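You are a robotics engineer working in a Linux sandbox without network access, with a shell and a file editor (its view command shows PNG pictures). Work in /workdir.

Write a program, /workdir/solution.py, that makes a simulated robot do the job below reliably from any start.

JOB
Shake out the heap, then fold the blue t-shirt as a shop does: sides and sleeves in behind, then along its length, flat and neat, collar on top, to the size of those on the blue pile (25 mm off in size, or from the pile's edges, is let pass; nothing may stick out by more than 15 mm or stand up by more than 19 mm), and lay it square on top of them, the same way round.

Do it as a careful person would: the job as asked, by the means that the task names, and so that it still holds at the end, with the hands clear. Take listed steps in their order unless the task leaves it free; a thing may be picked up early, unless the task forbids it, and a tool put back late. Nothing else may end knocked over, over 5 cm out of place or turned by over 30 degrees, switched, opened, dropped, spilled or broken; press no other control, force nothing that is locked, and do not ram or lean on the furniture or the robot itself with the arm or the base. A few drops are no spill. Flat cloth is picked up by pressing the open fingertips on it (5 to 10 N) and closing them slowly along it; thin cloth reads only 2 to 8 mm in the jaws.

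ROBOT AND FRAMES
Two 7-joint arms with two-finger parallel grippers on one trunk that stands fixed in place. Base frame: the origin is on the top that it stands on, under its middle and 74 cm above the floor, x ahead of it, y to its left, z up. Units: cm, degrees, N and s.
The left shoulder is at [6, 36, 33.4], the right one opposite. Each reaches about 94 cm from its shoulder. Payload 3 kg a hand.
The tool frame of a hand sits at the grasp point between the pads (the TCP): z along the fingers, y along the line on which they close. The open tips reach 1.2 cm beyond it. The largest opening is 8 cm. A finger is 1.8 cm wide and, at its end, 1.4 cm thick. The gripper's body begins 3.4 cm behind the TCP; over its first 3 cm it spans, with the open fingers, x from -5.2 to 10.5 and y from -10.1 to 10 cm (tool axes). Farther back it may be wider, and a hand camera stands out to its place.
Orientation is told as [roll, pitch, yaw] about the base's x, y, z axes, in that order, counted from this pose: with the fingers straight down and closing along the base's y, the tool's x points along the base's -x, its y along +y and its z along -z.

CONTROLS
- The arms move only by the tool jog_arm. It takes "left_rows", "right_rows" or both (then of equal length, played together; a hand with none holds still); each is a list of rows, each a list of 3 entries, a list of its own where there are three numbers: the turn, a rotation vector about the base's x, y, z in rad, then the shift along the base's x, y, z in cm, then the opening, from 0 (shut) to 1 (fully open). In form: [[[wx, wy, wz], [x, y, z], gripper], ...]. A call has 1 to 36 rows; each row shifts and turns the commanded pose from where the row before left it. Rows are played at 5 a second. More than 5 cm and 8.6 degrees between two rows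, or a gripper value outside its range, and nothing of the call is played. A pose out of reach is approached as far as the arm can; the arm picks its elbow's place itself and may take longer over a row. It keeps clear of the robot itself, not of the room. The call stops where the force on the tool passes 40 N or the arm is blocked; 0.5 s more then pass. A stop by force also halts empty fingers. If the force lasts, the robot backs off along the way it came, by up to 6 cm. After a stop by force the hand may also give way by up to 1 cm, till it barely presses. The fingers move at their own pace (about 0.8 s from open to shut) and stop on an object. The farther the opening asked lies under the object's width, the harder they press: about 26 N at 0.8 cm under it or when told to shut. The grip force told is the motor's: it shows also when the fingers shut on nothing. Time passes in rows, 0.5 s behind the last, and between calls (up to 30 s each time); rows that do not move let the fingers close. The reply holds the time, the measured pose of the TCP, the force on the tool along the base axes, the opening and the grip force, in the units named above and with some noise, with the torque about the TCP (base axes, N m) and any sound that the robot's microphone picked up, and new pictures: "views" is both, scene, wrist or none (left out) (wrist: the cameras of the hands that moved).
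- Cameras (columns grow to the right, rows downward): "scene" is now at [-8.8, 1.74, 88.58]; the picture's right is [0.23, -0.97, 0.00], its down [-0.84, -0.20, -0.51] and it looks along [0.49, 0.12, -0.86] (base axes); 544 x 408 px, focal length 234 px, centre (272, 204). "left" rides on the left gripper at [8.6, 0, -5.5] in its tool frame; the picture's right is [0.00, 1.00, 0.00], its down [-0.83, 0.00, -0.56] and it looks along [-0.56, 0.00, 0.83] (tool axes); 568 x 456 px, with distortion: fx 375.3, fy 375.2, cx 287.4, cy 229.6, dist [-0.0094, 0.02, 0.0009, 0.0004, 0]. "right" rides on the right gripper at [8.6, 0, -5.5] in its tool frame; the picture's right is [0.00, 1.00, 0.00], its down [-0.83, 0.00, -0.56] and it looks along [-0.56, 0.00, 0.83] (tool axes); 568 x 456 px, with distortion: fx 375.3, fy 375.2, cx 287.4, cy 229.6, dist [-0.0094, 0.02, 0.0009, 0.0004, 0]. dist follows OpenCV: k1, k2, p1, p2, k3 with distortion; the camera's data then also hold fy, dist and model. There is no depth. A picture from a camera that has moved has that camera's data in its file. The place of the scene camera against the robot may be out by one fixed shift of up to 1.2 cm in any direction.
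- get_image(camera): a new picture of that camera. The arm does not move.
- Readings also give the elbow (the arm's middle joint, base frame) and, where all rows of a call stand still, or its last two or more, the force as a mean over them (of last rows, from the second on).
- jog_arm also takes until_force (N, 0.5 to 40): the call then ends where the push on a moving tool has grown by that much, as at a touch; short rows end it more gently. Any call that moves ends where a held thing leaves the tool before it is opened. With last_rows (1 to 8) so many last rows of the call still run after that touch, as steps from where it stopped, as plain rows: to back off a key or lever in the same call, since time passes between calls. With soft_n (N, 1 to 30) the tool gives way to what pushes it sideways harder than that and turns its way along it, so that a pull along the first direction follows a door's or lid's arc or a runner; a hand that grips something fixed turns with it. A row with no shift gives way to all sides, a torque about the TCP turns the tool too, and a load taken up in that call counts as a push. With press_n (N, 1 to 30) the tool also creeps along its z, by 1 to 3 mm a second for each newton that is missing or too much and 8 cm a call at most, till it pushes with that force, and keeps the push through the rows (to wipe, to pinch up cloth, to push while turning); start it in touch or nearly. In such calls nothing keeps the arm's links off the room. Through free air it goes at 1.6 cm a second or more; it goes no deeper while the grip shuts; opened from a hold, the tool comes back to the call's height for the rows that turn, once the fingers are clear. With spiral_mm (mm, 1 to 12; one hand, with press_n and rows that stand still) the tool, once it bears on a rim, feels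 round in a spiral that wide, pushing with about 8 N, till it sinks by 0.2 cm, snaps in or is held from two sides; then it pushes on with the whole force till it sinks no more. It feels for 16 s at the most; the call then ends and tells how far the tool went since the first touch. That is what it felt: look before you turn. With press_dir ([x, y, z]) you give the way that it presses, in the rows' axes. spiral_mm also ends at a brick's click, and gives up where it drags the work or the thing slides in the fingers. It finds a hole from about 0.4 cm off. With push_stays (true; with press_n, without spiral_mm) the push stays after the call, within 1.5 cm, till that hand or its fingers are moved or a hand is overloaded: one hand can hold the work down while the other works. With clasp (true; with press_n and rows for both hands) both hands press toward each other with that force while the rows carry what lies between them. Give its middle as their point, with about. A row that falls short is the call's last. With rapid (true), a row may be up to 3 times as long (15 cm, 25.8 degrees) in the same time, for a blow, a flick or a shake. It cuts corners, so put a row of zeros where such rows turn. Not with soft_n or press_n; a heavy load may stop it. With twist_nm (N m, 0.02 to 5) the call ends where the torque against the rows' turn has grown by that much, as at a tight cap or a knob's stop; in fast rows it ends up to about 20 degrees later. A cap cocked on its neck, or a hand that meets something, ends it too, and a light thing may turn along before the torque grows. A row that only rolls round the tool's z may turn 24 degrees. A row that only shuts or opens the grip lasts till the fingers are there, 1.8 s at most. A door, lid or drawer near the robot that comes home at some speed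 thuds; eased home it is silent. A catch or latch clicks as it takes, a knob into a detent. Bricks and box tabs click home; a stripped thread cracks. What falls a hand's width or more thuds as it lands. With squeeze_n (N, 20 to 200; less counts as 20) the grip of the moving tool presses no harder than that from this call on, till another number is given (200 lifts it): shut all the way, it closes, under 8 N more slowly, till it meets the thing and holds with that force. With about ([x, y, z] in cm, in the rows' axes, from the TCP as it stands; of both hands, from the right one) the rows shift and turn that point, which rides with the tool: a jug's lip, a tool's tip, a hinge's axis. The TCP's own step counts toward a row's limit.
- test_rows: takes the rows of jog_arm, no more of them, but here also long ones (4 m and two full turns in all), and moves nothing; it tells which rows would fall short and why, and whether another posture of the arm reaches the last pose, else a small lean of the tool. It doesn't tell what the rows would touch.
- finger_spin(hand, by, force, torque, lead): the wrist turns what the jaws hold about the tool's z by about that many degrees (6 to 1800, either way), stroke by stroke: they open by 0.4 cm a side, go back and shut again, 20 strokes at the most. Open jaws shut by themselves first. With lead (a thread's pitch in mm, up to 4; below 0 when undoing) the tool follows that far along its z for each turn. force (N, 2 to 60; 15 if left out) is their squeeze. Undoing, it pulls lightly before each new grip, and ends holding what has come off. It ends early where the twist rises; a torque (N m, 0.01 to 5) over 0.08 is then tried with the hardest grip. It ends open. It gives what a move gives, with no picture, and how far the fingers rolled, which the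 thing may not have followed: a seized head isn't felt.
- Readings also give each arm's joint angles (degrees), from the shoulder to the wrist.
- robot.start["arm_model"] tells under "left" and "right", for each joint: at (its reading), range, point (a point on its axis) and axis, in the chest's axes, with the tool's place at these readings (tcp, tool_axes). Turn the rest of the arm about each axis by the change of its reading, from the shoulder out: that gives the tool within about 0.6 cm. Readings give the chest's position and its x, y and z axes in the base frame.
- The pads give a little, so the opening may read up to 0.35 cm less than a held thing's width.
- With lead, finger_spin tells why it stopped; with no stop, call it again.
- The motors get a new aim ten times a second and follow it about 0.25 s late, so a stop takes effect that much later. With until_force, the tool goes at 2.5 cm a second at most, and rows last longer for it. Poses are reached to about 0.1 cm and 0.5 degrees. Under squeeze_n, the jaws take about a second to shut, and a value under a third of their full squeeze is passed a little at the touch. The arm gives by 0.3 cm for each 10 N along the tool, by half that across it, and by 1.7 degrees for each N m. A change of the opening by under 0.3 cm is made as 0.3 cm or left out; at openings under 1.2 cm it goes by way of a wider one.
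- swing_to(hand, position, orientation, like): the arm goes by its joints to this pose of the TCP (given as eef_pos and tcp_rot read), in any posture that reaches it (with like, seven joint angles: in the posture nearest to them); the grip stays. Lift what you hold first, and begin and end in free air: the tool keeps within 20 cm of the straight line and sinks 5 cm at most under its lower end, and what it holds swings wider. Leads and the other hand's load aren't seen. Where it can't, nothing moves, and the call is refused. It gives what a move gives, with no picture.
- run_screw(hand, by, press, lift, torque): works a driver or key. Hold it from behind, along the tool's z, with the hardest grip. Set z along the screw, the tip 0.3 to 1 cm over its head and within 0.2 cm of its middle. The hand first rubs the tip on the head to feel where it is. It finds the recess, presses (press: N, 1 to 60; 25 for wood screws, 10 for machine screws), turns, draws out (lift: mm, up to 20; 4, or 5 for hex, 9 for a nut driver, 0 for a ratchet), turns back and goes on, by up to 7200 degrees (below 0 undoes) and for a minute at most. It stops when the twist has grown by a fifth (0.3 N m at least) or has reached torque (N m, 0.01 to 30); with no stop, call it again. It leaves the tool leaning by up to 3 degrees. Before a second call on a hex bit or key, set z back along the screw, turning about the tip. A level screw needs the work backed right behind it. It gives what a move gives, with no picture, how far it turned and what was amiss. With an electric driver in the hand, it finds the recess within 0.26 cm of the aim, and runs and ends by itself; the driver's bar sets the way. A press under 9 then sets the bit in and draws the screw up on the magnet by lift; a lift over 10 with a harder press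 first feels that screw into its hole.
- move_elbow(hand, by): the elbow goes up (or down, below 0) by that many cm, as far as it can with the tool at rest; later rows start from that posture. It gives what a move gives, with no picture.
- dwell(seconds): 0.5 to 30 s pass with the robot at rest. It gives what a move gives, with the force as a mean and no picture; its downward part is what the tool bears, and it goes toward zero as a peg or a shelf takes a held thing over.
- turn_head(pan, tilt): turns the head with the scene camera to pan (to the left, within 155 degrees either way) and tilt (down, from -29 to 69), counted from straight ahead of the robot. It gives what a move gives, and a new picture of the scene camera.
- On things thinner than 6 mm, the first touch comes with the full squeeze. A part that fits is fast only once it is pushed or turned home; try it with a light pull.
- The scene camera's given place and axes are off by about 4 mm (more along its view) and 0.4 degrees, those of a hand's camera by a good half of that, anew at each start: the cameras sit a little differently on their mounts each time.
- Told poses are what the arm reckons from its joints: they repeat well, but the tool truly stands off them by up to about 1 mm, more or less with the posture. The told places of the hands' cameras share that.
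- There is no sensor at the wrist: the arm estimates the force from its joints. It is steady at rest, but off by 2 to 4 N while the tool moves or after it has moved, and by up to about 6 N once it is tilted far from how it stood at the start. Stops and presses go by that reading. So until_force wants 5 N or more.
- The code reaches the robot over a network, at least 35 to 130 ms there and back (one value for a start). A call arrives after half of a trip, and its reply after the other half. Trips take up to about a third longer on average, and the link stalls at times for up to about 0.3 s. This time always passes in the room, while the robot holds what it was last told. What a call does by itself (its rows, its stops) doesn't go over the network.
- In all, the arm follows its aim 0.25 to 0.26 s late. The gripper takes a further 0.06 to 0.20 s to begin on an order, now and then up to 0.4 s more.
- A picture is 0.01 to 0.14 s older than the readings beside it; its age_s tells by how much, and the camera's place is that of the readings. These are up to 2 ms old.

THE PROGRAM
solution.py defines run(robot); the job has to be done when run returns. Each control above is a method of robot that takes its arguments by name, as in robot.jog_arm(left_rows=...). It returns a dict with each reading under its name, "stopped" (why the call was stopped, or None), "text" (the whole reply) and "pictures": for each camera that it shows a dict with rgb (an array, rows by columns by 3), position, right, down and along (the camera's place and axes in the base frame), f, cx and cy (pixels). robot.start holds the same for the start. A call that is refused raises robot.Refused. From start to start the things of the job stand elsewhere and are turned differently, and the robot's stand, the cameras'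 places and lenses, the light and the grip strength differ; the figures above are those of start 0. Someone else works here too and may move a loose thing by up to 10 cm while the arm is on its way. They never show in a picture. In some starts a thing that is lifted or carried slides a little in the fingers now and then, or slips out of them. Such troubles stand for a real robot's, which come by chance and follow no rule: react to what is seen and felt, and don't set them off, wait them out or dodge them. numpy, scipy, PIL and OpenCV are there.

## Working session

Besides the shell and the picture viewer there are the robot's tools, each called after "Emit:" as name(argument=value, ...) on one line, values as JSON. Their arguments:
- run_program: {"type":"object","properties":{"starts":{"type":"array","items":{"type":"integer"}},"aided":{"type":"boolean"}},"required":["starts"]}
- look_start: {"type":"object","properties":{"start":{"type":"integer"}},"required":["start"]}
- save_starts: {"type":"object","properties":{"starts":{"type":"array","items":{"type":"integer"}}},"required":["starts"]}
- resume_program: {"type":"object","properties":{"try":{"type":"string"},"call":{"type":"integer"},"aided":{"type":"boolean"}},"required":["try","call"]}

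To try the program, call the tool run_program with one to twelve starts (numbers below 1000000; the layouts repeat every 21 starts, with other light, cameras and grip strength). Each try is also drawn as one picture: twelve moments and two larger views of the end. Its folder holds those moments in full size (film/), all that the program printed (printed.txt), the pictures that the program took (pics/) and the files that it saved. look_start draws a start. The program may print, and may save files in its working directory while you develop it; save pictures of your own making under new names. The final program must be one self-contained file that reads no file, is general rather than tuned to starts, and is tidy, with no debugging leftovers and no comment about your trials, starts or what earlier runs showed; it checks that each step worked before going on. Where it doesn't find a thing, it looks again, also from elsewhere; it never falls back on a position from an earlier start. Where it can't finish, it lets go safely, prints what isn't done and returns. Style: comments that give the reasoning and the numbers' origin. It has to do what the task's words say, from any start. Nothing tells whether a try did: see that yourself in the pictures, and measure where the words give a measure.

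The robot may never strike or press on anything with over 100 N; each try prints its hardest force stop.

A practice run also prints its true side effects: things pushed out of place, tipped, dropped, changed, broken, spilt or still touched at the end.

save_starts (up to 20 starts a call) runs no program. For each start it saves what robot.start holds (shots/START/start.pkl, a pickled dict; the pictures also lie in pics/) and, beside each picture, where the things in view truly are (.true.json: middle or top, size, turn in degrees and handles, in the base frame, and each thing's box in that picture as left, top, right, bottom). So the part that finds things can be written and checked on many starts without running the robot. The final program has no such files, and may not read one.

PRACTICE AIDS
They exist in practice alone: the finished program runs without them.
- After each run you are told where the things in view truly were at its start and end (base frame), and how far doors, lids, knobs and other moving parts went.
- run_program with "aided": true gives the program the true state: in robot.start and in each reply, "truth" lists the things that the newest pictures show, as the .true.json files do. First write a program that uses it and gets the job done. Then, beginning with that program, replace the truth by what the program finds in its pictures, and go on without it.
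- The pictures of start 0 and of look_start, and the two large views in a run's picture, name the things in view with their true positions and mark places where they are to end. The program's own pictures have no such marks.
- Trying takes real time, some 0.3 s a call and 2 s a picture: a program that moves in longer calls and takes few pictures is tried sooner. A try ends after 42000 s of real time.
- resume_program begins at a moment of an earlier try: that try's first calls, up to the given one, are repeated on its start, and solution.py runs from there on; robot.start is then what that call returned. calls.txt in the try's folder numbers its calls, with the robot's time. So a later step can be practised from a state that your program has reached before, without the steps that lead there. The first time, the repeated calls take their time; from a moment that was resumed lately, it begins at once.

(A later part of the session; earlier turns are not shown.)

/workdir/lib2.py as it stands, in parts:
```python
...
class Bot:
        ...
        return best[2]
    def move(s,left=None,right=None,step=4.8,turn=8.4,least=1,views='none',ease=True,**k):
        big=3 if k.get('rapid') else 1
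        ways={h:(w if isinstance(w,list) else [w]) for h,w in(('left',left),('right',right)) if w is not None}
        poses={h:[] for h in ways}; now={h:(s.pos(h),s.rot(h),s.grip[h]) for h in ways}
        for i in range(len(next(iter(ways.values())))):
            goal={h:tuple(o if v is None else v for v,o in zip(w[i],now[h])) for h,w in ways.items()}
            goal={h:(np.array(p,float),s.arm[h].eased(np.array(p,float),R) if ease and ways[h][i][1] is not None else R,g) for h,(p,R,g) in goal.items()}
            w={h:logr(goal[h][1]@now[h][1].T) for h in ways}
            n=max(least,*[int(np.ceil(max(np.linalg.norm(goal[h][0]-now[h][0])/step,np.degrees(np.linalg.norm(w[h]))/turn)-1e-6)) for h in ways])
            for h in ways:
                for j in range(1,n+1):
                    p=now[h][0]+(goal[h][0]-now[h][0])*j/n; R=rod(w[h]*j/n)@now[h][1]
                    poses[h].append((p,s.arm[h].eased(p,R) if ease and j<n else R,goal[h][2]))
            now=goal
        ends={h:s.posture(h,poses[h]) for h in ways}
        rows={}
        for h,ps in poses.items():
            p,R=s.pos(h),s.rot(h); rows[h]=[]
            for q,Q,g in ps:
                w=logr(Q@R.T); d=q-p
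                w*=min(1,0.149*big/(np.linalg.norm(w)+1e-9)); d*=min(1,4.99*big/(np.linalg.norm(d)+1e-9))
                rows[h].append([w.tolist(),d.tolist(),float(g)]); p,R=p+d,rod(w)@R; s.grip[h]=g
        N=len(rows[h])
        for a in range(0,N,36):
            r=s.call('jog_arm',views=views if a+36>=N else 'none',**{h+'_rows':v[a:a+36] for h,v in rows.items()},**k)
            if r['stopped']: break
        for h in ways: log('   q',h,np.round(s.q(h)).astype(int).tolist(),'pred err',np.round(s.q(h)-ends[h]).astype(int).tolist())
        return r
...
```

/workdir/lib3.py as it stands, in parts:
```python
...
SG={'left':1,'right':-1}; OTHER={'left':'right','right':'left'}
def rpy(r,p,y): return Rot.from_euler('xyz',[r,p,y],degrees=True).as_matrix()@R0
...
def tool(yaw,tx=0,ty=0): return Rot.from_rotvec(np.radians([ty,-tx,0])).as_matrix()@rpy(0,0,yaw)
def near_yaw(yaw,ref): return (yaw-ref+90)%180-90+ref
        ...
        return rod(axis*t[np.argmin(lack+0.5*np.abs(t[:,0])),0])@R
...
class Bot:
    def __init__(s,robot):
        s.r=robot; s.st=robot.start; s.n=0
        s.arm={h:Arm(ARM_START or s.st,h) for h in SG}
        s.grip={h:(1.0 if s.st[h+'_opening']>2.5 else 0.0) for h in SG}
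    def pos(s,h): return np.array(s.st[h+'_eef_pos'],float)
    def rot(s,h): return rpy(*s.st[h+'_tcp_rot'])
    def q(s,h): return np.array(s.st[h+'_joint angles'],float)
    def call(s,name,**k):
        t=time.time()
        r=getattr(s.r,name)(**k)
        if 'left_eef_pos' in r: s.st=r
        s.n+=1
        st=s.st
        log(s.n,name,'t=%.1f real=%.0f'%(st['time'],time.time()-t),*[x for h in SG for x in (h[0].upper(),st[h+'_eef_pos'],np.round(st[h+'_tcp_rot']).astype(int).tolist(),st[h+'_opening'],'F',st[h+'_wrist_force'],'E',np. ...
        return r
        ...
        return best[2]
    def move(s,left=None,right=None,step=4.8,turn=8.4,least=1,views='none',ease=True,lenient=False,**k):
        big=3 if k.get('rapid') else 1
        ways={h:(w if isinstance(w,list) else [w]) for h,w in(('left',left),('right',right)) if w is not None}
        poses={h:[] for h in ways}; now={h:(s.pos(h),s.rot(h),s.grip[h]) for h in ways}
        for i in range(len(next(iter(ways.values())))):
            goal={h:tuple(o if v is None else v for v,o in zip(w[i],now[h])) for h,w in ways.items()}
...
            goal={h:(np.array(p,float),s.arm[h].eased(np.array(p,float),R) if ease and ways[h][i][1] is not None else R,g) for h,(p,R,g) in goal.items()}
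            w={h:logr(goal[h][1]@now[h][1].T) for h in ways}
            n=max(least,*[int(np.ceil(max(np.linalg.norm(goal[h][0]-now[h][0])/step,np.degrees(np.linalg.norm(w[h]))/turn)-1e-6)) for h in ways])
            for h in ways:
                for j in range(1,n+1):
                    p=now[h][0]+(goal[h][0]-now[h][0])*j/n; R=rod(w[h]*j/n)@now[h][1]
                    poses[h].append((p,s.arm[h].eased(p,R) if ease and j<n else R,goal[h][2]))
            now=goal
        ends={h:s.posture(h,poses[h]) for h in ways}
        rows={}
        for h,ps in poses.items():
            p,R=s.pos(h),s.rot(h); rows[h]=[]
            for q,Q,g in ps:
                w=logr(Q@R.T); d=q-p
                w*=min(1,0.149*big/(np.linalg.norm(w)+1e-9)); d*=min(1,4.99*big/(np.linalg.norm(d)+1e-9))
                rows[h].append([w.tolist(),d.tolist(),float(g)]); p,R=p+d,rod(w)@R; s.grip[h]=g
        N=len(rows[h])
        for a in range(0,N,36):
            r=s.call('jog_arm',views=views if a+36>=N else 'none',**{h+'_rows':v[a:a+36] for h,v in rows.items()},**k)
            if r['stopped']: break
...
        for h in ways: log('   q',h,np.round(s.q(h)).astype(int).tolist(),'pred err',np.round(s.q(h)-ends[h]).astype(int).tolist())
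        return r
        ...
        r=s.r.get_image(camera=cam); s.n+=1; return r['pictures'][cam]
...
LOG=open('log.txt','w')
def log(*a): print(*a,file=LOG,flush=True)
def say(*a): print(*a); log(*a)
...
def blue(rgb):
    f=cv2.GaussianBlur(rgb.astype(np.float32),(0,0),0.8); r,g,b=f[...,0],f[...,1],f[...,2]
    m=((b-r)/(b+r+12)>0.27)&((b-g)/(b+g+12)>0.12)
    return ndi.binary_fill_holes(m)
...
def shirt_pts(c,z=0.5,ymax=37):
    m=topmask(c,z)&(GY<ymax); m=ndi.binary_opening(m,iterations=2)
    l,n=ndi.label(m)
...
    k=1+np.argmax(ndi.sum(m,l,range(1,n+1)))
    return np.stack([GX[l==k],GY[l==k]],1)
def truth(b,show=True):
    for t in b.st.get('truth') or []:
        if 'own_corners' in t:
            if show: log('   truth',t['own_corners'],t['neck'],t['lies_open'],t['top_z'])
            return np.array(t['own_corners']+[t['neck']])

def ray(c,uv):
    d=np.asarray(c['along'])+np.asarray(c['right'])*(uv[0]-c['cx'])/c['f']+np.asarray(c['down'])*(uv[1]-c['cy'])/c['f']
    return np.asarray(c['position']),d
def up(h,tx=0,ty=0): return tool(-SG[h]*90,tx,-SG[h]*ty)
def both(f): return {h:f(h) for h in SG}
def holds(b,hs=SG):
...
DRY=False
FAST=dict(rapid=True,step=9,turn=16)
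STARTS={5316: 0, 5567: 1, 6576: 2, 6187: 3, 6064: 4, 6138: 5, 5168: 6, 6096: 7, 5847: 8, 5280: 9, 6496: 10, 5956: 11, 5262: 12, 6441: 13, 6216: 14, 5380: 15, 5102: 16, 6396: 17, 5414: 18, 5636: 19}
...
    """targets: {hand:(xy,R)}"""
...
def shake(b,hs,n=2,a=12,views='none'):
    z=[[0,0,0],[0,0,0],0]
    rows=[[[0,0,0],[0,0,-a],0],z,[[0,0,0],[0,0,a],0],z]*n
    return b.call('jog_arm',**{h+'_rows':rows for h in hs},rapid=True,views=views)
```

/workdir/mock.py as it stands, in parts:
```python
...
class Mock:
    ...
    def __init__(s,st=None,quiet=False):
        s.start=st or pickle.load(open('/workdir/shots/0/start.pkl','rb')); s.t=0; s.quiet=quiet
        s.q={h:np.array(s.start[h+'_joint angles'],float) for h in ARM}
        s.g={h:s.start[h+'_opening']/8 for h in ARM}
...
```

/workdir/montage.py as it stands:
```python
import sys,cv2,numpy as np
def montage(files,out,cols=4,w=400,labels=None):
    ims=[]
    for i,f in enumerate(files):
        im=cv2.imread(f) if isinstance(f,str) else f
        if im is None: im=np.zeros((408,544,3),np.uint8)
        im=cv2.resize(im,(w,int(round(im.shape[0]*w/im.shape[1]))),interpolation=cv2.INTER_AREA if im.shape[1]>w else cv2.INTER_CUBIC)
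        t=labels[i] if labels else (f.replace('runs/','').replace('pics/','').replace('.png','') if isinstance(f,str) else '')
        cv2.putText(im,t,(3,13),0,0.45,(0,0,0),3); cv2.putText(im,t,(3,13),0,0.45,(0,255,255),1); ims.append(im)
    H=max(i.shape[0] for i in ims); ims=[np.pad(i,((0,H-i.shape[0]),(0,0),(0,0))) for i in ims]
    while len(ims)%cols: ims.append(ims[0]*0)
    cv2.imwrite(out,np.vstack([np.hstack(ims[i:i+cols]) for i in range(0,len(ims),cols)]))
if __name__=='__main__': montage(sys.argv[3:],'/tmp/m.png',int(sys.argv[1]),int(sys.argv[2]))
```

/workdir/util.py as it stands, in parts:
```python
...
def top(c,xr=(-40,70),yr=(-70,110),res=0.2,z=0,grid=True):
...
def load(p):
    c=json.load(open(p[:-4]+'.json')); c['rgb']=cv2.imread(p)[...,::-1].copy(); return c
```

View /tmp/m.png

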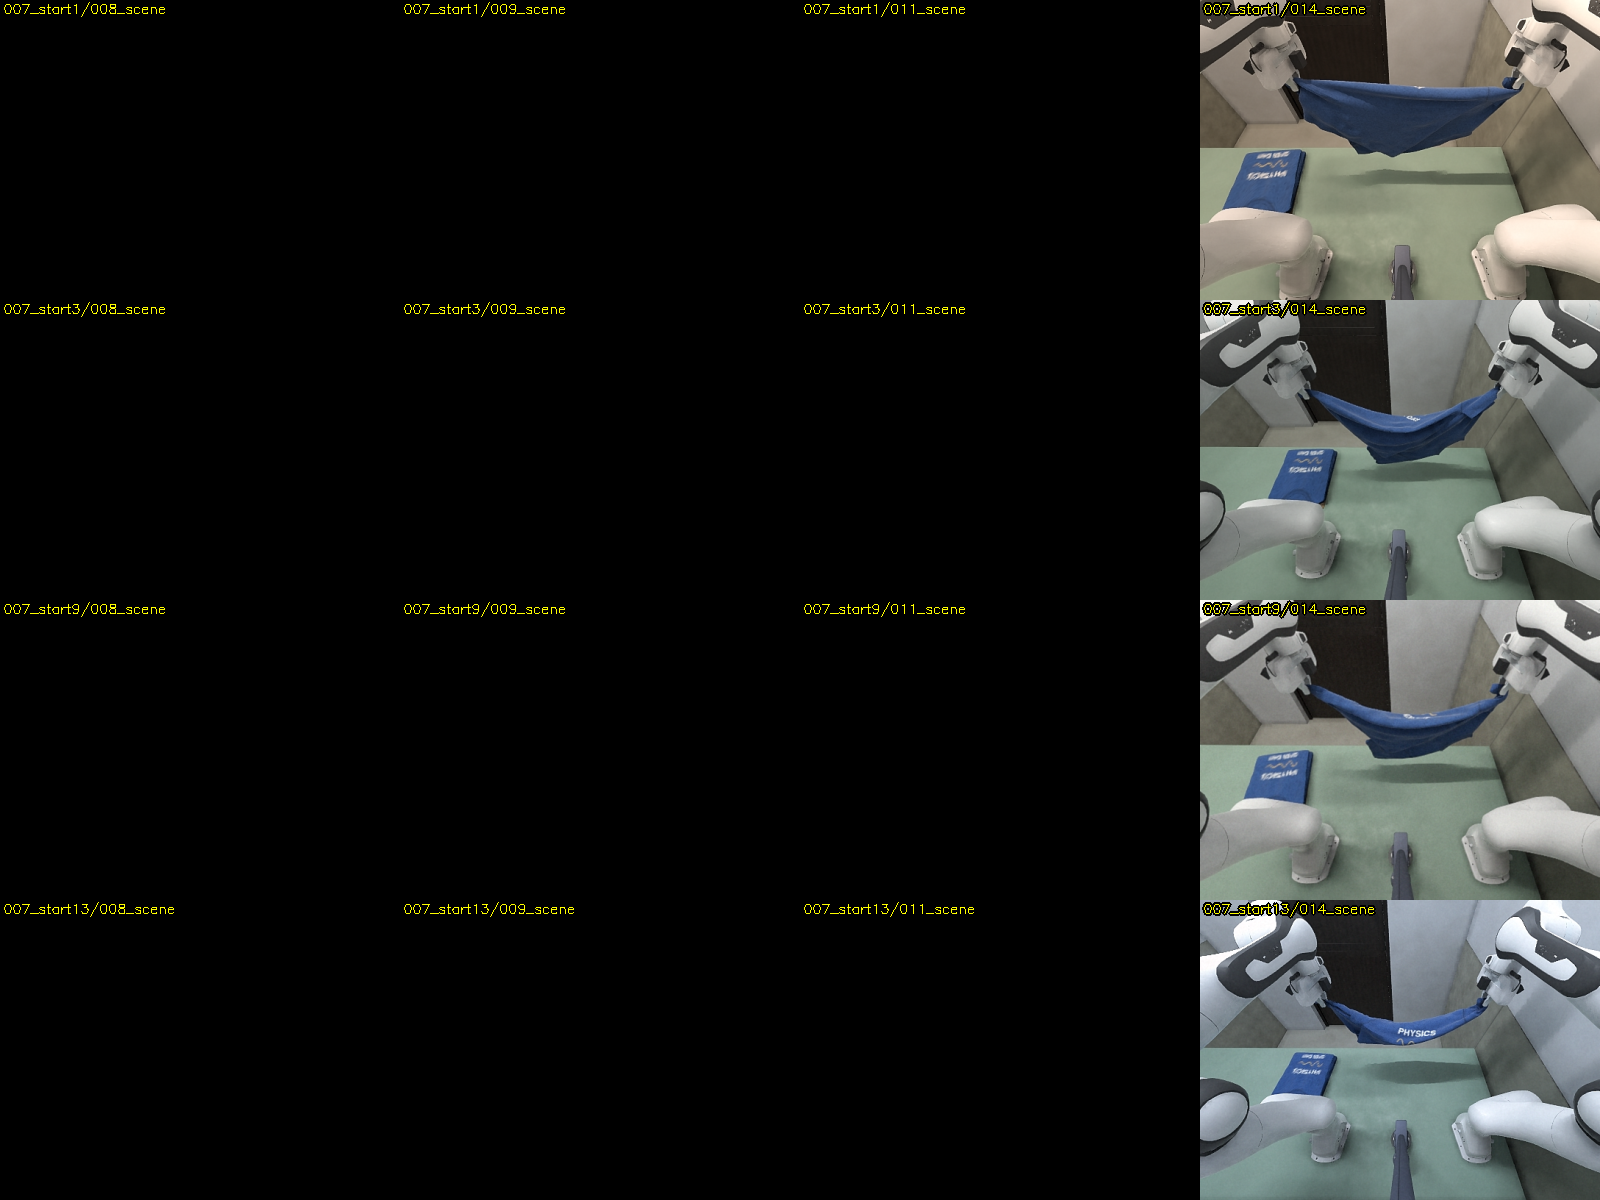

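```bash
cd /workdir && python3 - <<'EOF'
s=open('lib2.py').read()
i=s.index('def pinch(b,targets')
s=s[:i]
s=s.replace("class Bot:","class Failed(Exception): pass\nclass Bot:")
s=s.replace("""            if r['stopped']: break
""","""            if r['stopped']: break
        if r['stopped'] and 'until_force' not in k and not lenient: raise Failed(r['stopped'])
""").replace("views='none',ease=True,**k):","views='none',ease=True,lenient=False,**k):")
s=s.replace("            goal={h:(np.array(p,float),","            goal={h:(np.maximum(p,[-99,-999,ZMIN]),R,g) for h,(p,R,g) in goal.items()}\n            goal={h:(np.array(p,float),")
s=s.replace("ARM_START=None","ARM_START=None; ZMIN=-9")
s=s.replace("    l,n=ndi.label(m)\n    k=1+","    l,n=ndi.label(m)\n    if not n: raise Failed('no shirt in view')\n    k=1+")
s+='''
def ray(c,uv):
    d=np.asarray(c['along'])+np.asarray(c['right'])*(uv[0]-c['cx'])/c['f']+np.asarray(c['down'])*(uv[1]-c['cy'])/c['f']
    return np.asarray(c['position']),d
def up(h,tx=0,ty=0): return tool(-SG[h]*90,tx,-SG[h]*ty)
def both(f): return {h:f(h) for h in SG}
def holds(b,hs=SG):
    if not DRY and not all(b.st[h+'_opening']>0.12 for h in hs): raise Failed('empty hand')
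DRY=False
FAST=dict(rapid=True,step=9,turn=16)
STARTS={5316: 0, 5567: 1, 6576: 2, 6187: 3, 6064: 4, 6138: 5, 5168: 6, 6096: 7, 5847: 8, 5280: 9, 6496: 10, 5956: 11, 5262: 12, 6441: 13, 6216: 14, 5380: 15, 5102: 16, 6396: 17, 5414: 18, 5636: 19}
def pinch(b,targets,z=1.35,open_=1.0,views='none',hover=7,press=0):
    """targets: {hand:(xy,R)}"""
    b.move(**{h:([*xy,hover],R,open_) for h,(xy,R) in targets.items()},ease=False,**FAST)
    if DRY: return b.move(**{h:(None,None,0) for h in targets},ease=False)
    b.move(**{h:[([*xy,z+1.2],R,open_),([*xy,z+(0.2 if press else 0)],R,open_)] for h,(xy,R) in targets.items()},ease=False,lenient=True)
    still=lambda g:[[0,0,0],[0,0,0],g]
    if press: b.call('jog_arm',**{h+'_rows':[still(open_)]*2+[still(0)] for h in targets},press_n=press,views=views)
    else: b.call('jog_arm',**{h+'_rows':[still(0)] for h in targets},views=views)
    for h in targets: b.grip[h]=0.0
    holds(b,targets)
def shake(b,hs,n=2,a=12,views='none'):
    z=[[0,0,0],[0,0,0],0]
    rows=[[[0,0,0],[0,0,-a],0],z,[[0,0,0],[0,0,a],0],z]*n
    return b.call('jog_arm',**{h+'_rows':rows for h in hs},rapid=True,views=views)
'''
open('lib3.py','w').write(s)
EOF
cat > exp7.py <<'EOF'
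def print_share(c):
    m=blue(c['rgb']); l,n=ndi.label(ndi.binary_opening(m))
    sizes=ndi.sum(m,l,range(1,n+1)); m=ndi.binary_erosion(l==1+np.argmax(sizes),iterations=2)
    r=c['rgb'][...,0].astype(float)
    return float(np.mean(r[m]>2.0*np.median(r[m])+15))
def corner(P,tip,r=6):
    d=tip-P[np.linalg.norm(P-tip,axis=1)<r].mean(0); return d/np.linalg.norm(d)
def heading(d): return np.degrees(np.arctan2(d[1],d[0]))
def held(b):
    T=truth(b)
    if T is not None: say('  held',{h:(int(np.argmin(np.linalg.norm(T[:4]-b.pos(h),axis=1))),float(np.linalg.norm(T[:4]-b.pos(h),axis=1).min().round(1))) for h in SG},'t',b.st['time'])
def overview(b):
    b.move(left=[([50,22,30],up('left',-10),1),([42,2,46],tool(-8,-22,-9),1)],right=[([50,-33,22],up('right',-10),1),([50,-38,26],up('right',-10),1)],views='both',**FAST); truth(b)
    return b.st['pictures']['left']
def first(b):
    b.call('turn_head',pan=0,tilt=55)
    b.move(left=([48,12,42],rpy(0,34,0),1),right=([47,-33,36],tool(45),1),views='wrist')
    P=shirt_pts(b.st['pictures']['left'],1.0,ymax=30); c=P.mean(0)
    tip=P[np.argmax(np.linalg.norm(P-c,axis=1))]; d=corner(P,tip,7)
    yaw=near_yaw(heading(d)+(90 if b.var%4==3 else 0),45); g=tip-2.2*d
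    say('first',tip,round(yaw))
    b.move(left=([47,38,40],tool(-90),1),right=([40,-12,28],tool(yaw),1),**FAST)
    b.move(right=([*g,20],tool(yaw),1),**FAST)
    pinch(b,{'right':(g,tool(yaw))},z=1.45,press=b.press)
def tail(b,h='right'):
    s=SG[h]; o=OTHER[h]; p=b.pos(h)
    b.move(**{h:[([max(p[0],36),p[1]*0.7,35],None,0),([42,-s*8,78],tool(-s*90,15,-s*65),0)],o:[(None,None,1),([47,-s*33,36],tool(s*90),1)]},**FAST)
    shake(b,[h],n=2,views='scene'); truth(b); holds(b,[h])
    b.move(**{h:[([42,-s*8,70],tool(-s*90,10,-s*55),0),([44,s*38,40],tool(-s*90,0,-s*10),0)],o:[(None,None,1),([44,-s*20,30],tool(s*90,0,-s*10),1)]},views='both'); truth(b)
    P=shirt_pts(b.st['pictures'][o],ymax=33); P=P[P[:,0]<56]
    tip=P[np.argmax(-s*P[:,1])]; d=corner(P,tip,7); yaw=near_yaw(heading(d),s*90)
    say('tail',tip,round(yaw))
    pinch(b,{o:(tip-2.2*d,tool(yaw))},views='scene',press=b.press); held(b)
def stretch(b,limit):
    w=b.pos('left')[1]-b.pos('right')[1]
    b.move(**both(lambda h:(b.pos(h)+[0,SG[h]*(limit-w)/2,0],None,0)),until_force=5,step=0.5,ease=False,views='scene')
    holds(b); return b.pos('left')[1]-b.pos('right')[1]
def diagonal(b):
    at=lambda h,x,w,z:[x,-2+SG[h]*w/2,z]
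    b.move(**both(lambda h:(at(h,42,62,54),up(h,-10,20),0)),rapid=True,step=7,turn=14)
    w=stretch(b,78); say('diagonal span %.1f'%w); w-=3.0
    b.move(**both(lambda h:(at(h,42,w,54),None,0)))
    shake(b,SG,n=2,a=12,views='scene'); held(b); holds(b)
    b.move(**both(lambda h:[(at(h,26,w-2,48),up(h,-42,10),0),(at(h,27,w-2,42),up(h,-42,10),0),(at(h,42,w-2,22),up(h,-20,10),0),(at(h,53,w-2,3.5 if h=='right' else 9),up(h,0,10),0)]),views='scene'); truth(b); holds(b)
    b.move(right=[(None,None,1),(b.pos('right')+[0,0,10],None,1),([34,0,34],tool(80,-15,8),1)],views='both',**FAST); T=truth(b)
    P=shirt_pts(b.st['pictures']['right'],ymax=33); tip=P[np.argmin(P[:,0])]
    say('apex',tip,T is not None and T[3])
    if T is not None and np.linalg.norm(tip-T[3,:2])>4 and np.linalg.norm(T[2]-b.pos('left'))>9:
        tip=P[np.argmin(np.linalg.norm(P-T[3,:2],axis=1))]; say('  using truth',tip)
    d=corner(P,tip); yaw=near_yaw(heading(d),45)
    pinch(b,{'right':(tip-2.2*d,tool(yaw))},views='scene',press=b.press); held(b)
LEAD={'left':0,'right':10}
def side_hold(b):
    at=lambda h,w:[44,-4+SG[h]*w/2,60+LEAD[h]]
    b.move(**both(lambda h:(at(h,46),up(h,0,20),0)),rapid=True,step=7,turn=14)
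    w=stretch(b,64); say('side span %.1f'%w); w-=2.5
    b.move(**both(lambda h:(at(h,w),None,0)))
    shake(b,SG,n=2,a=10,views='scene'); held(b); holds(b)
    say('print %.3f'%print_share(b.st['pictures']['scene']))
    return both(lambda h:at(h,w)[1])
def lay_face_up(b,y):
    b.move(**both(lambda h:[([25,y[h],57+LEAD[h]],up(h,-40,10),0),([25,y[h],36+LEAD[h]],up(h,-42,5),0),([25+LEAD[h]*0.5,y[h],29+LEAD[h]*0.5],up(h,-42,5),0),([44+LEAD[h],y[h],10],up(h,-30),0),([52+LEAD[h],y[h],3],up(h,-25),0)]),views='scene'); truth(b); holds(b)
    b.move(**both(lambda h:[(None,None,0.5),(b.pos(h)+[3,0,3],None,0.5),(b.pos(h)+[4,0,12],None,0.5)]))
def fold_line(b,flap=8.5):
    c=overview(b); P=shirt_pts(c,0.3,ymax=32)
    hem_y=np.max(P[(P[:,0]>40)][:,1])
    ys=hem_y-np.arange(6,30,1.0); xs=np.array([P[np.abs(P[:,1]-v)<0.3][:,0].max() for v in ys])
    k=np.polyfit(ys,xs,1); say('seam',k.round(2),'rms %.2f'%np.std(xs-np.polyval(k,ys)))
    k=np.array([np.clip(k[0],-0.1,0.1),0]); k[1]=np.mean(xs-k[0]*ys)
    u=np.array([k[0],1])/np.hypot(k[0],1); n=np.array([u[1],-u[0]]); o=np.array([k[1],0])-n*flap
    t=(P-o)@u; t=t[np.abs((P-o)@n)<0.6]
    say('line',o+u*t.min(),o+u*t.max(),'length %.1f'%(t.max()-t.min()))
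    return {'right':o+u*t.min(),'left':o+u*t.max()},u
def let_go(b,style):
    P=both(b.pos)
    if style==0: way=lambda h:[(None,None,0.35),(P[h]+[2,0,1.5],None,0.35),(P[h]+[5,0,12],None,0.35)]
    else: way=lambda h:[(None,None,0.3),(P[h]+[3,0,0],None,0.3),(P[h]+[6,0,0],None,0.3),(P[h]+[6,0,12],None,0.3)]
    b.move(**both(way),ease=False)
def tuck(b,ends,u,width=27):
    a=heading(u)-90
    pts=both(lambda h:ends[h]-SG[h]*u*1.6)
    b.move(**both(lambda h:([*pts[h],22],tool(-SG[h]*90+a),b.op)),**FAST)
    pinch(b,both(lambda h:(pts[h],tool(-SG[h]*90+a))),open_=b.op,views='both',press=b.press2)
    truth(b); say('line pinch',b.op,b.st['left_opening'],b.st['right_opening'])
    w=np.linalg.norm(pts['left']-pts['right'])+0.5; y=both(lambda h:-7+SG[h]*w/2)
    b.move(**both(lambda h:[([44,y[h],25],up(h,-10),0),([53,y[h],52],up(h),0)]),views='scene'); truth(b); holds(b)
    xb=54-width; grip=b.op*4
    b.move(**both(lambda h:[([xb+8,y[h],37-grip],up(h,-25),0),([xb-2,y[h],width-grip+1],up(h,-40),0)]),views='scene'); truth(b)
    b.move(**both(lambda h:[([xb+4,y[h],width-7-grip],up(h,-40),0),([xb+width-8-grip,y[h],6],up(h,-30),0),([xb+width-grip+1,y[h],2.8],up(h,-30),0)]),views='scene'); truth(b); holds(b)
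    let_go(b,b.style)
def halve(b,length=34.3):
    c=overview(b); P=shirt_pts(c,0.6,ymax=32)
    yf=np.min(P[:,1])+length; xs=P[np.abs(P[:,1]-yf)<1][:,0]
    say('strip y %.1f %.1f'%(P[:,1].min(),P[:,1].max()),'x at',[(float(P[np.abs(P[:,1]-v)<0.5][:,0].min()),float(P[np.abs(P[:,1]-v)<0.5][:,0].max())) for v in (-28,-18,-8,2,12)])
    X={'left':xs.min()+1.6,'right':xs.max()-1.6}; w=X['right']-X['left']; xc=(X['right']+X['left'])/2
    Y={'left':0,'right':180}; V={'left':5,'right':-15}
    b.move(left=([X['left']+3,yf+8,26],tool(0,V['left']-8),b.op),right=([X['right'],yf-22,24],tool(140,-10),b.op),**FAST)
    b.move(right=([X['right'],yf-4,18],tool(180,V['right']),b.op),**FAST)
    pinch(b,both(lambda h:([X[h],yf],tool(Y[h],V[h]))),z=1.6,open_=b.op,views='both',press=b.press2)
    truth(b); say('middle pinch',b.st['left_opening'],b.st['right_opening'],'w %.1f'%w)
    def at(h,x,y,z,a,lean=0,out=12):
        r=w/2*-SG[h]; d=np.array([np.cos(np.radians(a)),np.sin(np.radians(a))])
        return ([*(np.array([x,y])+r*d),z],tool(Y[h]+a,lean+SG[h]*out*d[0],SG[h]*out*d[1]),0)
    b.move(**both(lambda h:at(h,xc+2,yf,37,0,-8)),views='scene'); truth(b); holds(b)
    b.move(**both(lambda h:[at(h,xc+2,yf,38,-a,-8-a/5) for a in (22,45,68,90)]),views='scene'); truth(b)
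    return at
def lay_packet(b,at,y,x0,z0):
    grip=b.op*4
    b.move(**both(lambda h:at(h,40,y,z0+38,-90,-25)),views='scene'); truth(b)
    b.move(**both(lambda h:[at(h,x0+2,y,z0+36,-90,-40),at(h,x0+2,y,z0+31-grip,-90,-40),at(h,x0+25-grip,y,z0+8,-90,-30,6),at(h,x0+35-grip,y,z0+3,-90,-30,0)]),views='scene'); truth(b); holds(b)
    let_go(b,b.style)
def run(robot):
    b=Bot(robot)
    b.var=v=STARTS.get(int(round(b.pos('left')[0]*100)),0)
    b.press=7*(v%2); b.press2=7*(v//2%2); b.op=(0.45,0.7,1.0)[v%3]; b.style=v//6%2
    say('variant',b.press,b.press2,b.op,b.style)
    try:
        first(b); tail(b); diagonal(b)
        lay_face_up(b,side_hold(b))
        tuck(b,*fold_line(b))
        at=halve(b)
        lay_packet(b,at,0,22,0)
        overview(b)
    except Failed as e: say('FAILED',e)
EOF
cat > dry7.py <<'EOF'
def blob(x0,x1,y0,y1):
    X,Y=np.meshgrid(np.arange(x0,x1,.25),np.arange(y0,y1,.25)); return np.stack([X.ravel(),Y.ravel()],1)
def run(robot):
    global DRY,ZMIN,shirt_pts
    DRY=True; ZMIN=11.5
    b=Bot(robot); v=STARTS.get(int(round(b.pos('left')[0]*100)),0)
    b.press=b.press2=0; b.op=0.7; b.style=0
    Q=[blob(25,52,-38,23),blob(27,54,-38,23)]; shirt_pts=lambda *a,**k:Q.pop(0)
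    b.call('turn_head',pan=0,tilt=55)
    try:
        b.move(**both(lambda h:([44,-4+SG[h]*27,60+LEAD[h]],up(h,0,20),0)))
        lay_face_up(b,{'left':23,'right':-31})
        tuck(b,*fold_line(b))
        at=halve(b)
        y,x0=((0,22),(40,20),(40,26),(46,20))[v%4]; say('lay at',y,x0)
        lay_packet(b,at,y,x0,4.7)
        overview(b)
    except Failed as e: say('FAILED',e)
EOF
cat lib3.py exp7.py dry7.py > solution.py && python3 - <<'EOF'
import sys; sys.path.insert(0,'/workdir')
import pickle
from mock import Mock
src=open('/workdir/solution.py').read().replace("open('log.txt','w')","open('/tmp/log.txt','w')")
exec(src)
for k in (0,1,2,3):
    print('== ',k); run(Mock(pickle.load(open('/workdir/shots/%d/start.pkl'%k,'rb')),quiet=True))
EOF
```

```text
==  0
   t=4 right [ 62. -31.  11.] q [ 20  34 -18 102  12  71 -93] min x -6 min y -43 q4 144 WALL 
seam [-0.   51.75] rms 0.00
line [ 43.25 -38.  ] [43.25 22.75] length 60.8
line pinch 0.7 0.4 0.4
   t=19 right [ 25. -36.  25.] q [ 22 -33 -22 161  -7  91 -80] min x -3 min y -43 q4 161 WALL 
strip y -38.0 22.8 x at [(27.0, 53.75), (27.0, 53.75), (27.0, 53.75), (27.0, 53.75), (27.0, 53.75)]
middle pinch 0.4 0.4 w 23.5
lay at 0 22
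==  1
   t=4 right [ 62. -31.  11.] q [ 19  34 -16 102  11  70 -93] min x -6 min y -42 q4 144 WALL 
seam [-0.   51.75] rms 0.00
line [ 43.25 -38.  ] [43.25 22.75] length 60.8
line pinch 0.7 0.4 0.4
   t=19 right [ 25. -36.  25.] q [ 20 -33 -21 161  -7  91 -81] min x -3 min y -43 q4 161 WALL 
strip y -38.0 22.8 x at [(27.0, 53.75), (27.0, 53.75), (27.0, 53.75), (27.0, 53.75), (27.0, 53.75)]
middle pinch 0.4 0.4 w 23.5
lay at 40 20
==  2
seam [-0.   51.75] rms 0.00
line [ 43.25 -38.  ] [43.25 22.75] length 60.8
line pinch 0.7 0.4 0.4
strip y -38.0 22.8 x at [(27.0, 53.75), (27.0, 53.75), (27.0, 53.75), (27.0, 53.75), (27.0, 53.75)]
middle pinch 0.4 0.4 w 23.5
lay at 40 26
==  3
seam [-0.   51.75] rms 0.00
line [ 43.25 -38.  ] [43.25 22.75] length 60.8
line pinch 0.7 0.4 0.4
strip y -38.0 22.8 x at [(27.0, 53.75), (27.0, 53.75), (27.0, 53.75), (27.0, 53.75), (27.0, 53.75)]
middle pinch 0.4 0.4 w 23.5
lay at 46 20
```

Emit:
run_program(starts=[0,1,2,3], aided=true)

```text
start 0: the program ran to its end; ended at 54 s after 23 calls; force stops 0; side effects: none; picture: runs/008_start0/film.png
truly, at the start (base frame, cm): blue t-shirt middle [43.8, 10.8, 4.4], its own corners (two of the hem, then the upper outer ends) [[42.9, 20.2, 0.4], [45.6, 9.8, 0.2], [31.2, 18.9, 1.2], [49.7, 17.7, 0.1]], the middle of its top edge [40.6, -0.1, 0.5], 12% lying open
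truly, at the end (base frame, cm): blue t-shirt middle [44.1, 10.8, 4.2], its own corners (two of the hem, then the upper outer ends) [[42.9, 20.2, 0.4], [45.6, 9.8, 0.2], [31.0, 18.7, 1.2], [49.7, 17.7, 0.1]], the middle of its top edge [40.6, -0.1, 0.5], 12% lying open
seam [-0.   51.75] rms 0.00
line [ 43.25 -38.  ] [43.25 22.75] length 60.8
line pinch 0.7 0.0 0.0
strip y -38.0 22.8 x at [(27.0, 53.75), (27.0, 53.75), (27.0, 53.75), (27.0, 53.75), (27.0, 53.75)]
middle pinch 0.0 0.0 w 23.5
lay at 0 22

start 1: the program ran to its end; ended at 58 s after 24 calls; force stops 0; side effects: none; picture: runs/008_start1/film.png
truly, at the start (base frame, cm): blue t-shirt middle [39.2, 9.2, 4.4], its own corners (two of the hem, then the upper outer ends) [[40.1, -0.2, 0.4], [37.4, 10.2, 0.2], [51.8, 1.1, 1.2], [33.3, 2.3, 0.1]], the middle of its top edge [42.4, 20.1, 0.5], 12% lying open
truly, at the end (base frame, cm): blue t-shirt middle [39.2, 9.2, 4.4], its own corners (two of the hem, then the upper outer ends) [[40.1, -0.2, 0.4], [37.4, 10.2, 0.2], [51.8, 1.1, 1.2], [33.3, 2.3, 0.1]], the middle of its top edge [42.4, 20.1, 0.5], 12% lying open
seam [-0.   51.75] rms 0.00
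line [ 43.25 -38.  ] [43.25 22.75] length 60.8
line pinch 0.7 0.0 0.0
strip y -38.0 22.8 x at [(27.0, 53.75), (27.0, 53.75), (27.0, 53.75), (27.0, 53.75), (27.0, 53.75)]
middle pinch 0.0 0.0 w 23.5
lay at 40 20

start 2: the program ran to its end; ended at 57 s after 23 calls; force stops 0; side effects: none; picture: runs/008_start2/film.png
truly, at the start (base frame, cm): blue t-shirt middle [43.8, 10.8, 4.4], its own corners (two of the hem, then the upper outer ends) [[42.9, 20.2, 0.4], [45.6, 9.8, 0.2], [31.2, 18.9, 1.2], [49.7, 17.7, 0.1]], the middle of its top edge [40.6, -0.1, 0.5], 12% lying open
truly, at the end (base frame, cm): blue t-shirt middle [43.8, 10.8, 4.4], its own corners (two of the hem, then the upper outer ends) [[42.9, 20.2, 0.4], [45.6, 9.8, 0.2], [31.2, 18.9, 1.2], [49.7, 17.7, 0.1]], the middle of its top edge [40.6, -0.1, 0.5], 12% lying open
seam [-0.   51.75] rms 0.00
line [ 43.25 -38.  ] [43.25 22.75] length 60.8
line pinch 0.7 0.0 0.0
strip y -38.0 22.8 x at [(27.0, 53.75), (27.0, 53.75), (27.0, 53.75), (27.0, 53.75), (27.0, 53.75)]
middle pinch 0.0 0.0 w 23.5
lay at 40 26

start 3: the program ran to its end; ended at 60 s after 25 calls; force stops 0; side effects: none; picture: runs/008_start3/film.png
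truly, at the start (base frame, cm): blue t-shirt middle [43.8, 10.8, 4.4], its own corners (two of the hem, then the upper outer ends) [[42.9, 20.2, 0.4], [45.6, 9.8, 0.2], [31.2, 18.9, 1.2], [49.7, 17.7, 0.1]], the middle of its top edge [40.6, -0.1, 0.5], 12% lying open
truly, at the end (base frame, cm): blue t-shirt middle [43.8, 10.8, 4.4], its own corners (two of the hem, then the upper outer ends) [[42.9, 20.2, 0.4], [45.6, 9.8, 0.2], [31.2, 18.9, 1.2], [49.7, 17.7, 0.1]], the middle of its top edge [40.6, -0.1, 0.5], 12% lying open
seam [-0.   51.75] rms 0.00
line [ 43.25 -38.  ] [43.25 22.75] length 60.8
line pinch 0.7 0.0 0.0
strip y -38.0 22.8 x at [(27.0, 53.75), (27.0, 53.75), (27.0, 53.75), (27.0, 53.75), (27.0, 53.75)]
middle pinch 0.0 0.0 w 23.5
lay at 46 20
```

```bash
cd /workdir && cat > lg <<'EOF'
#!/bin/bash
grep -v "   q " runs/$1/log.txt | sed -E 's/ E \[[^]]*\]//g; s/, /,/g' | cut -c1-${2:-200}
EOF
chmod +x lg; ./lg 008_start1 | tail -22; for s in 2 3; do echo == $s; ./lg 008_start$s | tail -9; done; grep "   q " runs/008_start3/log.txt | tail -14; ls runs/008_start3/pics | tr '\n' ' '
```

```text
   truth [[40.1,-0.2,0.4],[37.4,10.2,0.2],[51.8,1.1,1.2],[33.3,2.3,0.1]] [42.4,20.1,0.5] 0.12 14.4
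strip y -38.0 22.8 x at [(27.0,53.75),(27.0,53.75),(27.0,53.75),(27.0,53.75),(27.0,53.75)]
14 jog_arm t=32.2 real=1 L [31.68,4.34,26.03] [0,3,0] 5.61 F [0.8,0.6,0.9] R [52.22,-25.79,24.07] [6,-8,140] 5.61 F [-0.6,0.9,-0.7] 
15 jog_arm t=33.5 real=1 L [31.68,4.37,26.03] [0,3,0] 5.61 F [1.4,-0.4,0.2] R [52.11,-7.67,17.94] [0,-15,-180] 5.61 F [-1.0,-0.5,0.0] 
16 jog_arm t=34.5 real=1 L [28.58,-3.81,11.54] [0,-5,0] 5.61 F [-0.4,0.7,0.3] R [52.16,-3.72,11.53] [0,-15,-180] 5.61 F [-0.1,1.0,1.3] 
17 jog_arm t=36.6 real=1 L [28.6,-3.77,11.52] [0,-5,0] 0.0 F [1.7,0.7,-0.6] R [52.13,-3.65,11.52] [0,-15,-180] 0.0 F [-0.3,1.2,0.4] 
   truth [[40.1,-0.2,0.4],[37.4,10.2,0.2],[51.8,1.1,1.2],[33.3,2.3,0.1]] [42.4,20.1,0.5] 0.12 14.4
middle pinch 0.0 0.0 w 23.5
18 jog_arm t=38.5 real=2 L [30.55,-3.73,37.02] [0,-4,0] 0.0 F [1.1,0.9,1.0] R [54.23,-3.71,37.06] [0,-20,-180] 0.0 F [0.0,0.5,0.6] 
   truth [[40.1,-0.2,0.4],[37.4,10.2,0.2],[51.8,1.1,1.2],[33.3,2.3,0.1]] [42.4,20.1,0.5] 0.12 14.4
19 jog_arm t=41.7 real=2 L [42.41,8.16,38.03] [-26,-12,-88] 0.0 F [-0.7,1.6,-0.6] R [42.34,-15.51,37.97] [26,-12,87] 0.0 F [-0.5,-0.5,0.6] 
   truth [[40.1,-0.2,0.4],[37.4,10.2,0.2],[51.8,1.1,1.2],[33.3,2.3,0.1]] [42.4,20.1,0.5] 0.12 14.4
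lay at 40 20
20 jog_arm t=44.2 real=2 L [39.98,51.77,42.66] [-26,-12,-87] 0.0 F [-1.5,1.5,0.2] R [40.06,28.26,42.7] [20,-22,89] 0.0 F [-0.3,-0.4,0.9] 
   truth [[40.1,-0.2,0.4],[37.4,10.2,0.2],[51.8,1.1,1.2],[33.3,2.3,0.1]] [42.4,20.1,0.5] 0.12 14.4
21 jog_arm t=48.8 real=3 L [52.19,51.73,11.55] [-30,0,-90] 0.0 F [-0.2,1.1,0.8] R [52.22,28.14,11.44] [10,-26,94] 0.0 F [-0.3,-1.3,1.1] 
   truth [[40.1,-0.2,0.4],[37.4,10.2,0.2],[51.8,1.1,1.2],[33.3,2.3,0.1]] [42.4,20.1,0.5] 0.12 14.4
22 jog_arm t=50.8 real=1 L [57.18,51.75,23.56] [-30,0,-90] 2.79 F [1.3,0.8,-3.5] R [57.14,28.1,23.42] [10,-26,94] 2.79 F [0.8,-0.8,0.0] 
   posture left room 7.4 -> 2.0 wound [  33   33  -56  102   15   87 -119] [ -10   21   -5  102   -6   86 -103]
23 swing_to t=53.7 real=2 L [57.13,51.7,23.5] [-30,0,-90] 2.79 F [-0.7,0.0,0.7] R [57.13,28.14,23.46] [10,-26,94] 2.79 F [0.5,-0.6,1.0] 
24 jog_arm t=57.8 real=3 L [42.1,2.17,46.06] [-12,21,-10] 7.98 F [-1.6,1.8,-0.1] R [50.07,-37.96,26.02] [10,0,90] 7.96 F [-0.6,1.6,0.3] 
   truth [[40.1,-0.2,0.4],[37.4,10.2,0.2],[51.8,1.1,1.2],[33.3,2.3,0.1]] [42.4,20.1,0.5] 0.12 14.4
== 2
   truth [[42.9,20.2,0.4],[45.6,9.8,0.2],[31.2,18.9,1.2],[49.7,17.7,0.1]] [40.6,-0.1,0.5] 0.12 14.4
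lay at 40 26
20 jog_arm t=46.0 real=2 L [40.04,51.77,42.68] [-26,-12,-87] 0.0 F [-1.2,-2.3,-1.2] R [39.88,28.22,42.67] [20,-23,89] 0.0 F [0.3,-1.7,-1.2] 
   truth [[42.9,20.2,0.4],[45.6,9.8,0.2],[31.2,18.9,1.2],[49.7,17.7,0.1]] [40.6,-0.1,0.5] 0.12 14.4
21 jog_arm t=50.3 real=3 L [58.21,51.73,11.49] [-30,0,-90] 0.0 F [-2.3,-0.7,-1.2] R [58.21,28.31,11.54] [-7,-37,102] 0.0 F [0.8,-0.4,0.0] 
   truth [[42.9,20.2,0.4],[45.6,9.8,0.2],[31.2,18.9,1.2],[49.7,17.7,0.1]] [40.6,-0.1,0.5] 0.12 14.4
22 jog_arm t=53.0 real=1 L [63.25,51.76,23.44] [-30,0,-90] 2.81 F [-0.5,-1.2,-1.3] R [63.32,28.21,23.57] [-7,-37,102] 2.81 F [0.8,0.8,-0.7] 
23 jog_arm t=57.1 real=3 L [42.04,2.03,46.05] [-13,20,-10] 7.96 F [-0.5,1.0,-1.4] R [49.98,-37.93,26.01] [10,0,90] 7.96 F [0.1,1.4,0.8] 
   truth [[42.9,20.2,0.4],[45.6,9.8,0.2],[31.2,18.9,1.2],[49.7,17.7,0.1]] [40.6,-0.1,0.5] 0.12 14.4
== 3
21 jog_arm t=45.6 real=2 L [40.11,57.67,42.63] [-26,-11,-87] 0.0 F [-0.4,-0.1,-1.1] R [39.96,34.38,42.6] [13,-35,92] 0.0 F [0.5,2.1,0.2] 
   truth [[42.9,20.2,0.4],[45.6,9.8,0.2],[31.2,18.9,1.2],[49.7,17.7,0.1]] [40.6,-0.1,0.5] 0.12 14.4
22 jog_arm t=50.3 real=3 L [52.09,57.94,11.56] [-30,0,-90] 0.0 F [0.5,-1.8,-2.0] R [52.26,34.18,11.53] [-11,-45,108] 0.0 F [0.2,1.7,0.3] 
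   truth [[42.9,20.2,0.4],[45.6,9.8,0.2],[31.2,18.9,1.2],[49.7,17.7,0.1]] [40.6,-0.1,0.5] 0.12 14.4
23 jog_arm t=53.1 real=2 L [57.1,57.9,23.47] [-30,0,-90] 2.81 F [-0.9,-1.7,-3.0] R [57.26,34.2,23.54] [-12,-45,108] 2.81 F [1.2,2.0,1.5] 
   posture left room 7.2 -> 2.0 wound [  24   36  -53   98   13   87 -124] [ -15   24   -6   98   -8   86 -108]
24 swing_to t=55.3 real=1 L [57.11,57.89,23.43] [-30,0,-90] 2.81 F [-1.6,-1.0,-2.3] R [57.25,34.2,23.53] [-12,-45,108] 2.81 F [1.5,2.2,1.3] 
25 jog_arm t=59.6 real=3 L [42.02,2.04,46.05] [-12,20,-10] 7.99 F [0.6,0.2,-2.6] R [49.94,-38.01,26.04] [10,0,90] 7.99 F [-0.2,1.5,1.3] 
   truth [[42.9,20.2,0.4],[45.6,9.8,0.2],[31.2,18.9,1.2],[49.7,17.7,0.1]] [40.6,-0.1,0.5] 0.12 14.4
   q left [41, 9, 18, 147, -18, 23, 76] pred err [0, 0, 0, 0, 0, -1, 0]
   q right [21, 27, 12, 114, 3, 52, -150] pred err [0, 0, 0, 0, 0, 0, 0]
   q left [40, -18, 18, 131, 2, 63, 56] pred err [0, 0, 0, 0, 0, 0, 0]
   q right [18, 16, 15, 91, 6, 91, -148] pred err [-1, 0, 2, 0, 0, 0, 0]
   q left [49, -8, -20, 119, 20, 86, -65] pred err [0, 0, 0, 0, 0, 0, 0]
   q right [10, -12, 8, 124, 21, 90, -76] pred err [-1, 0, 0, 0, 0, 0, 0]
   q left [31, -17, -54, 112, -12, 106, -109] pred err [0, 0, 0, 0, 0, 0, 0]
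   q right [42, 32, 24, 71, 20, 57, -44] pred err [2, 0, -3, 0, 2, 0, -1]
   q left [23, 39, -49, 112, 18, 70, -126] pred err [-3, -2, 3, 0, -2, -1, 1]
   q right [34, 63, 31, 73, 22, 17, -81] pred err [0, 0, 0, 0, -1, 0, 1]
   q left [24, 36, -53, 98, 13, 87, -124] pred err [1, 0, -1, 0, 0, 0, 0]
   q right [35, 57, 27, 63, 19, 31, -74] pred err [0, 0, 0, 0, -1, -1, 0]
   q left [9, -5, 24, 104, 21, 94, 24] pred err [0, 0, 0, 0, 0, 0, 0]
   q right [-8, -8, 6, 137, 0, 61, -93] pred err [1, 0, -1, 0, 0, 0, 0]
000_left.json 000_left.png 000_right.json 000_right.png 000_scene.json 000_scene.png 001_scene.json 001_scene.png 004_scene.json 004_scene.png 006_left.json 006_left.png 006_right.json 006_right.png 006_scene.json 006_scene.png 010_scene.json 010_scene.png 011_scene.json 011_scene.png 012_scene.json 012_scene.png 014_left.json 014_left.png 014_right.json 014_right.png 014_scene.json 014_scene.png 020_scene.json 020_scene.png 021_scene.json 021_scene.png 022_scene.json 022_scene.png 023_scene.json 023_scene.png 026_left.json 026_left.png 026_right.json 026_right.png 026_scene.json 026_scene.png 
```

View /workdir/runs/008_start3/film.png

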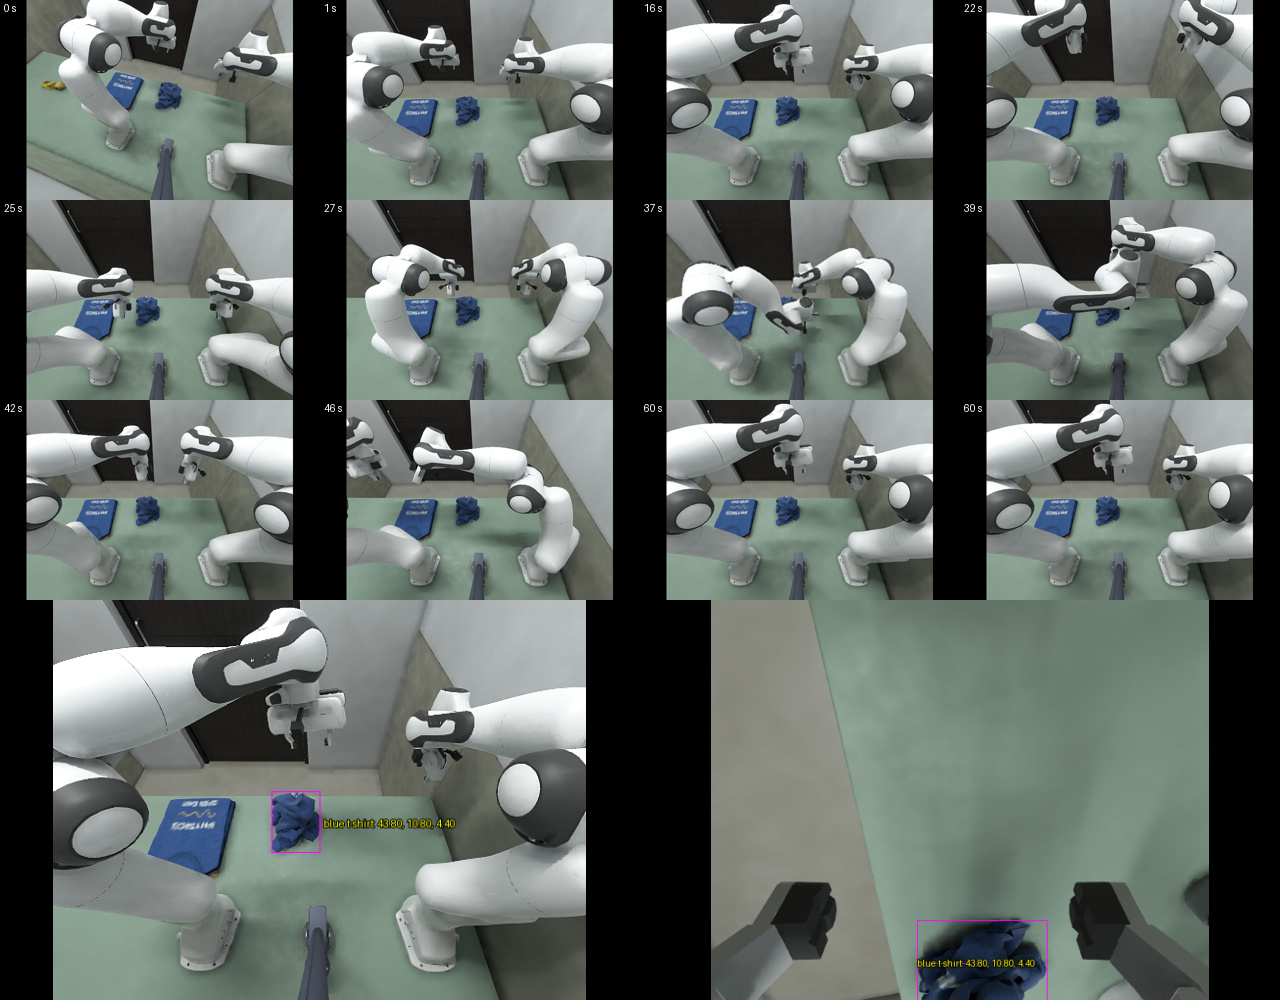

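```bash
cd /workdir && python3 - <<'EOF'
from util import *
from montage import montage
c=load('runs/008_start3/pics/026_left.png'); s=load('runs/008_start3/pics/026_scene.png')
print(np.round(c['position'],1),np.round(c['along'],2))
montage([c['rgb'][...,::-1].copy(),top(c,(0,70),(-55,55)),top(s,(0,70),(-55,55))],'/tmp/m.png',3,520)
EOF
cat lib3.py exp7.py > solution.py
```

```text
[36.2  4.2 54. ] [ 0.21 -0.22 -0.95]
```

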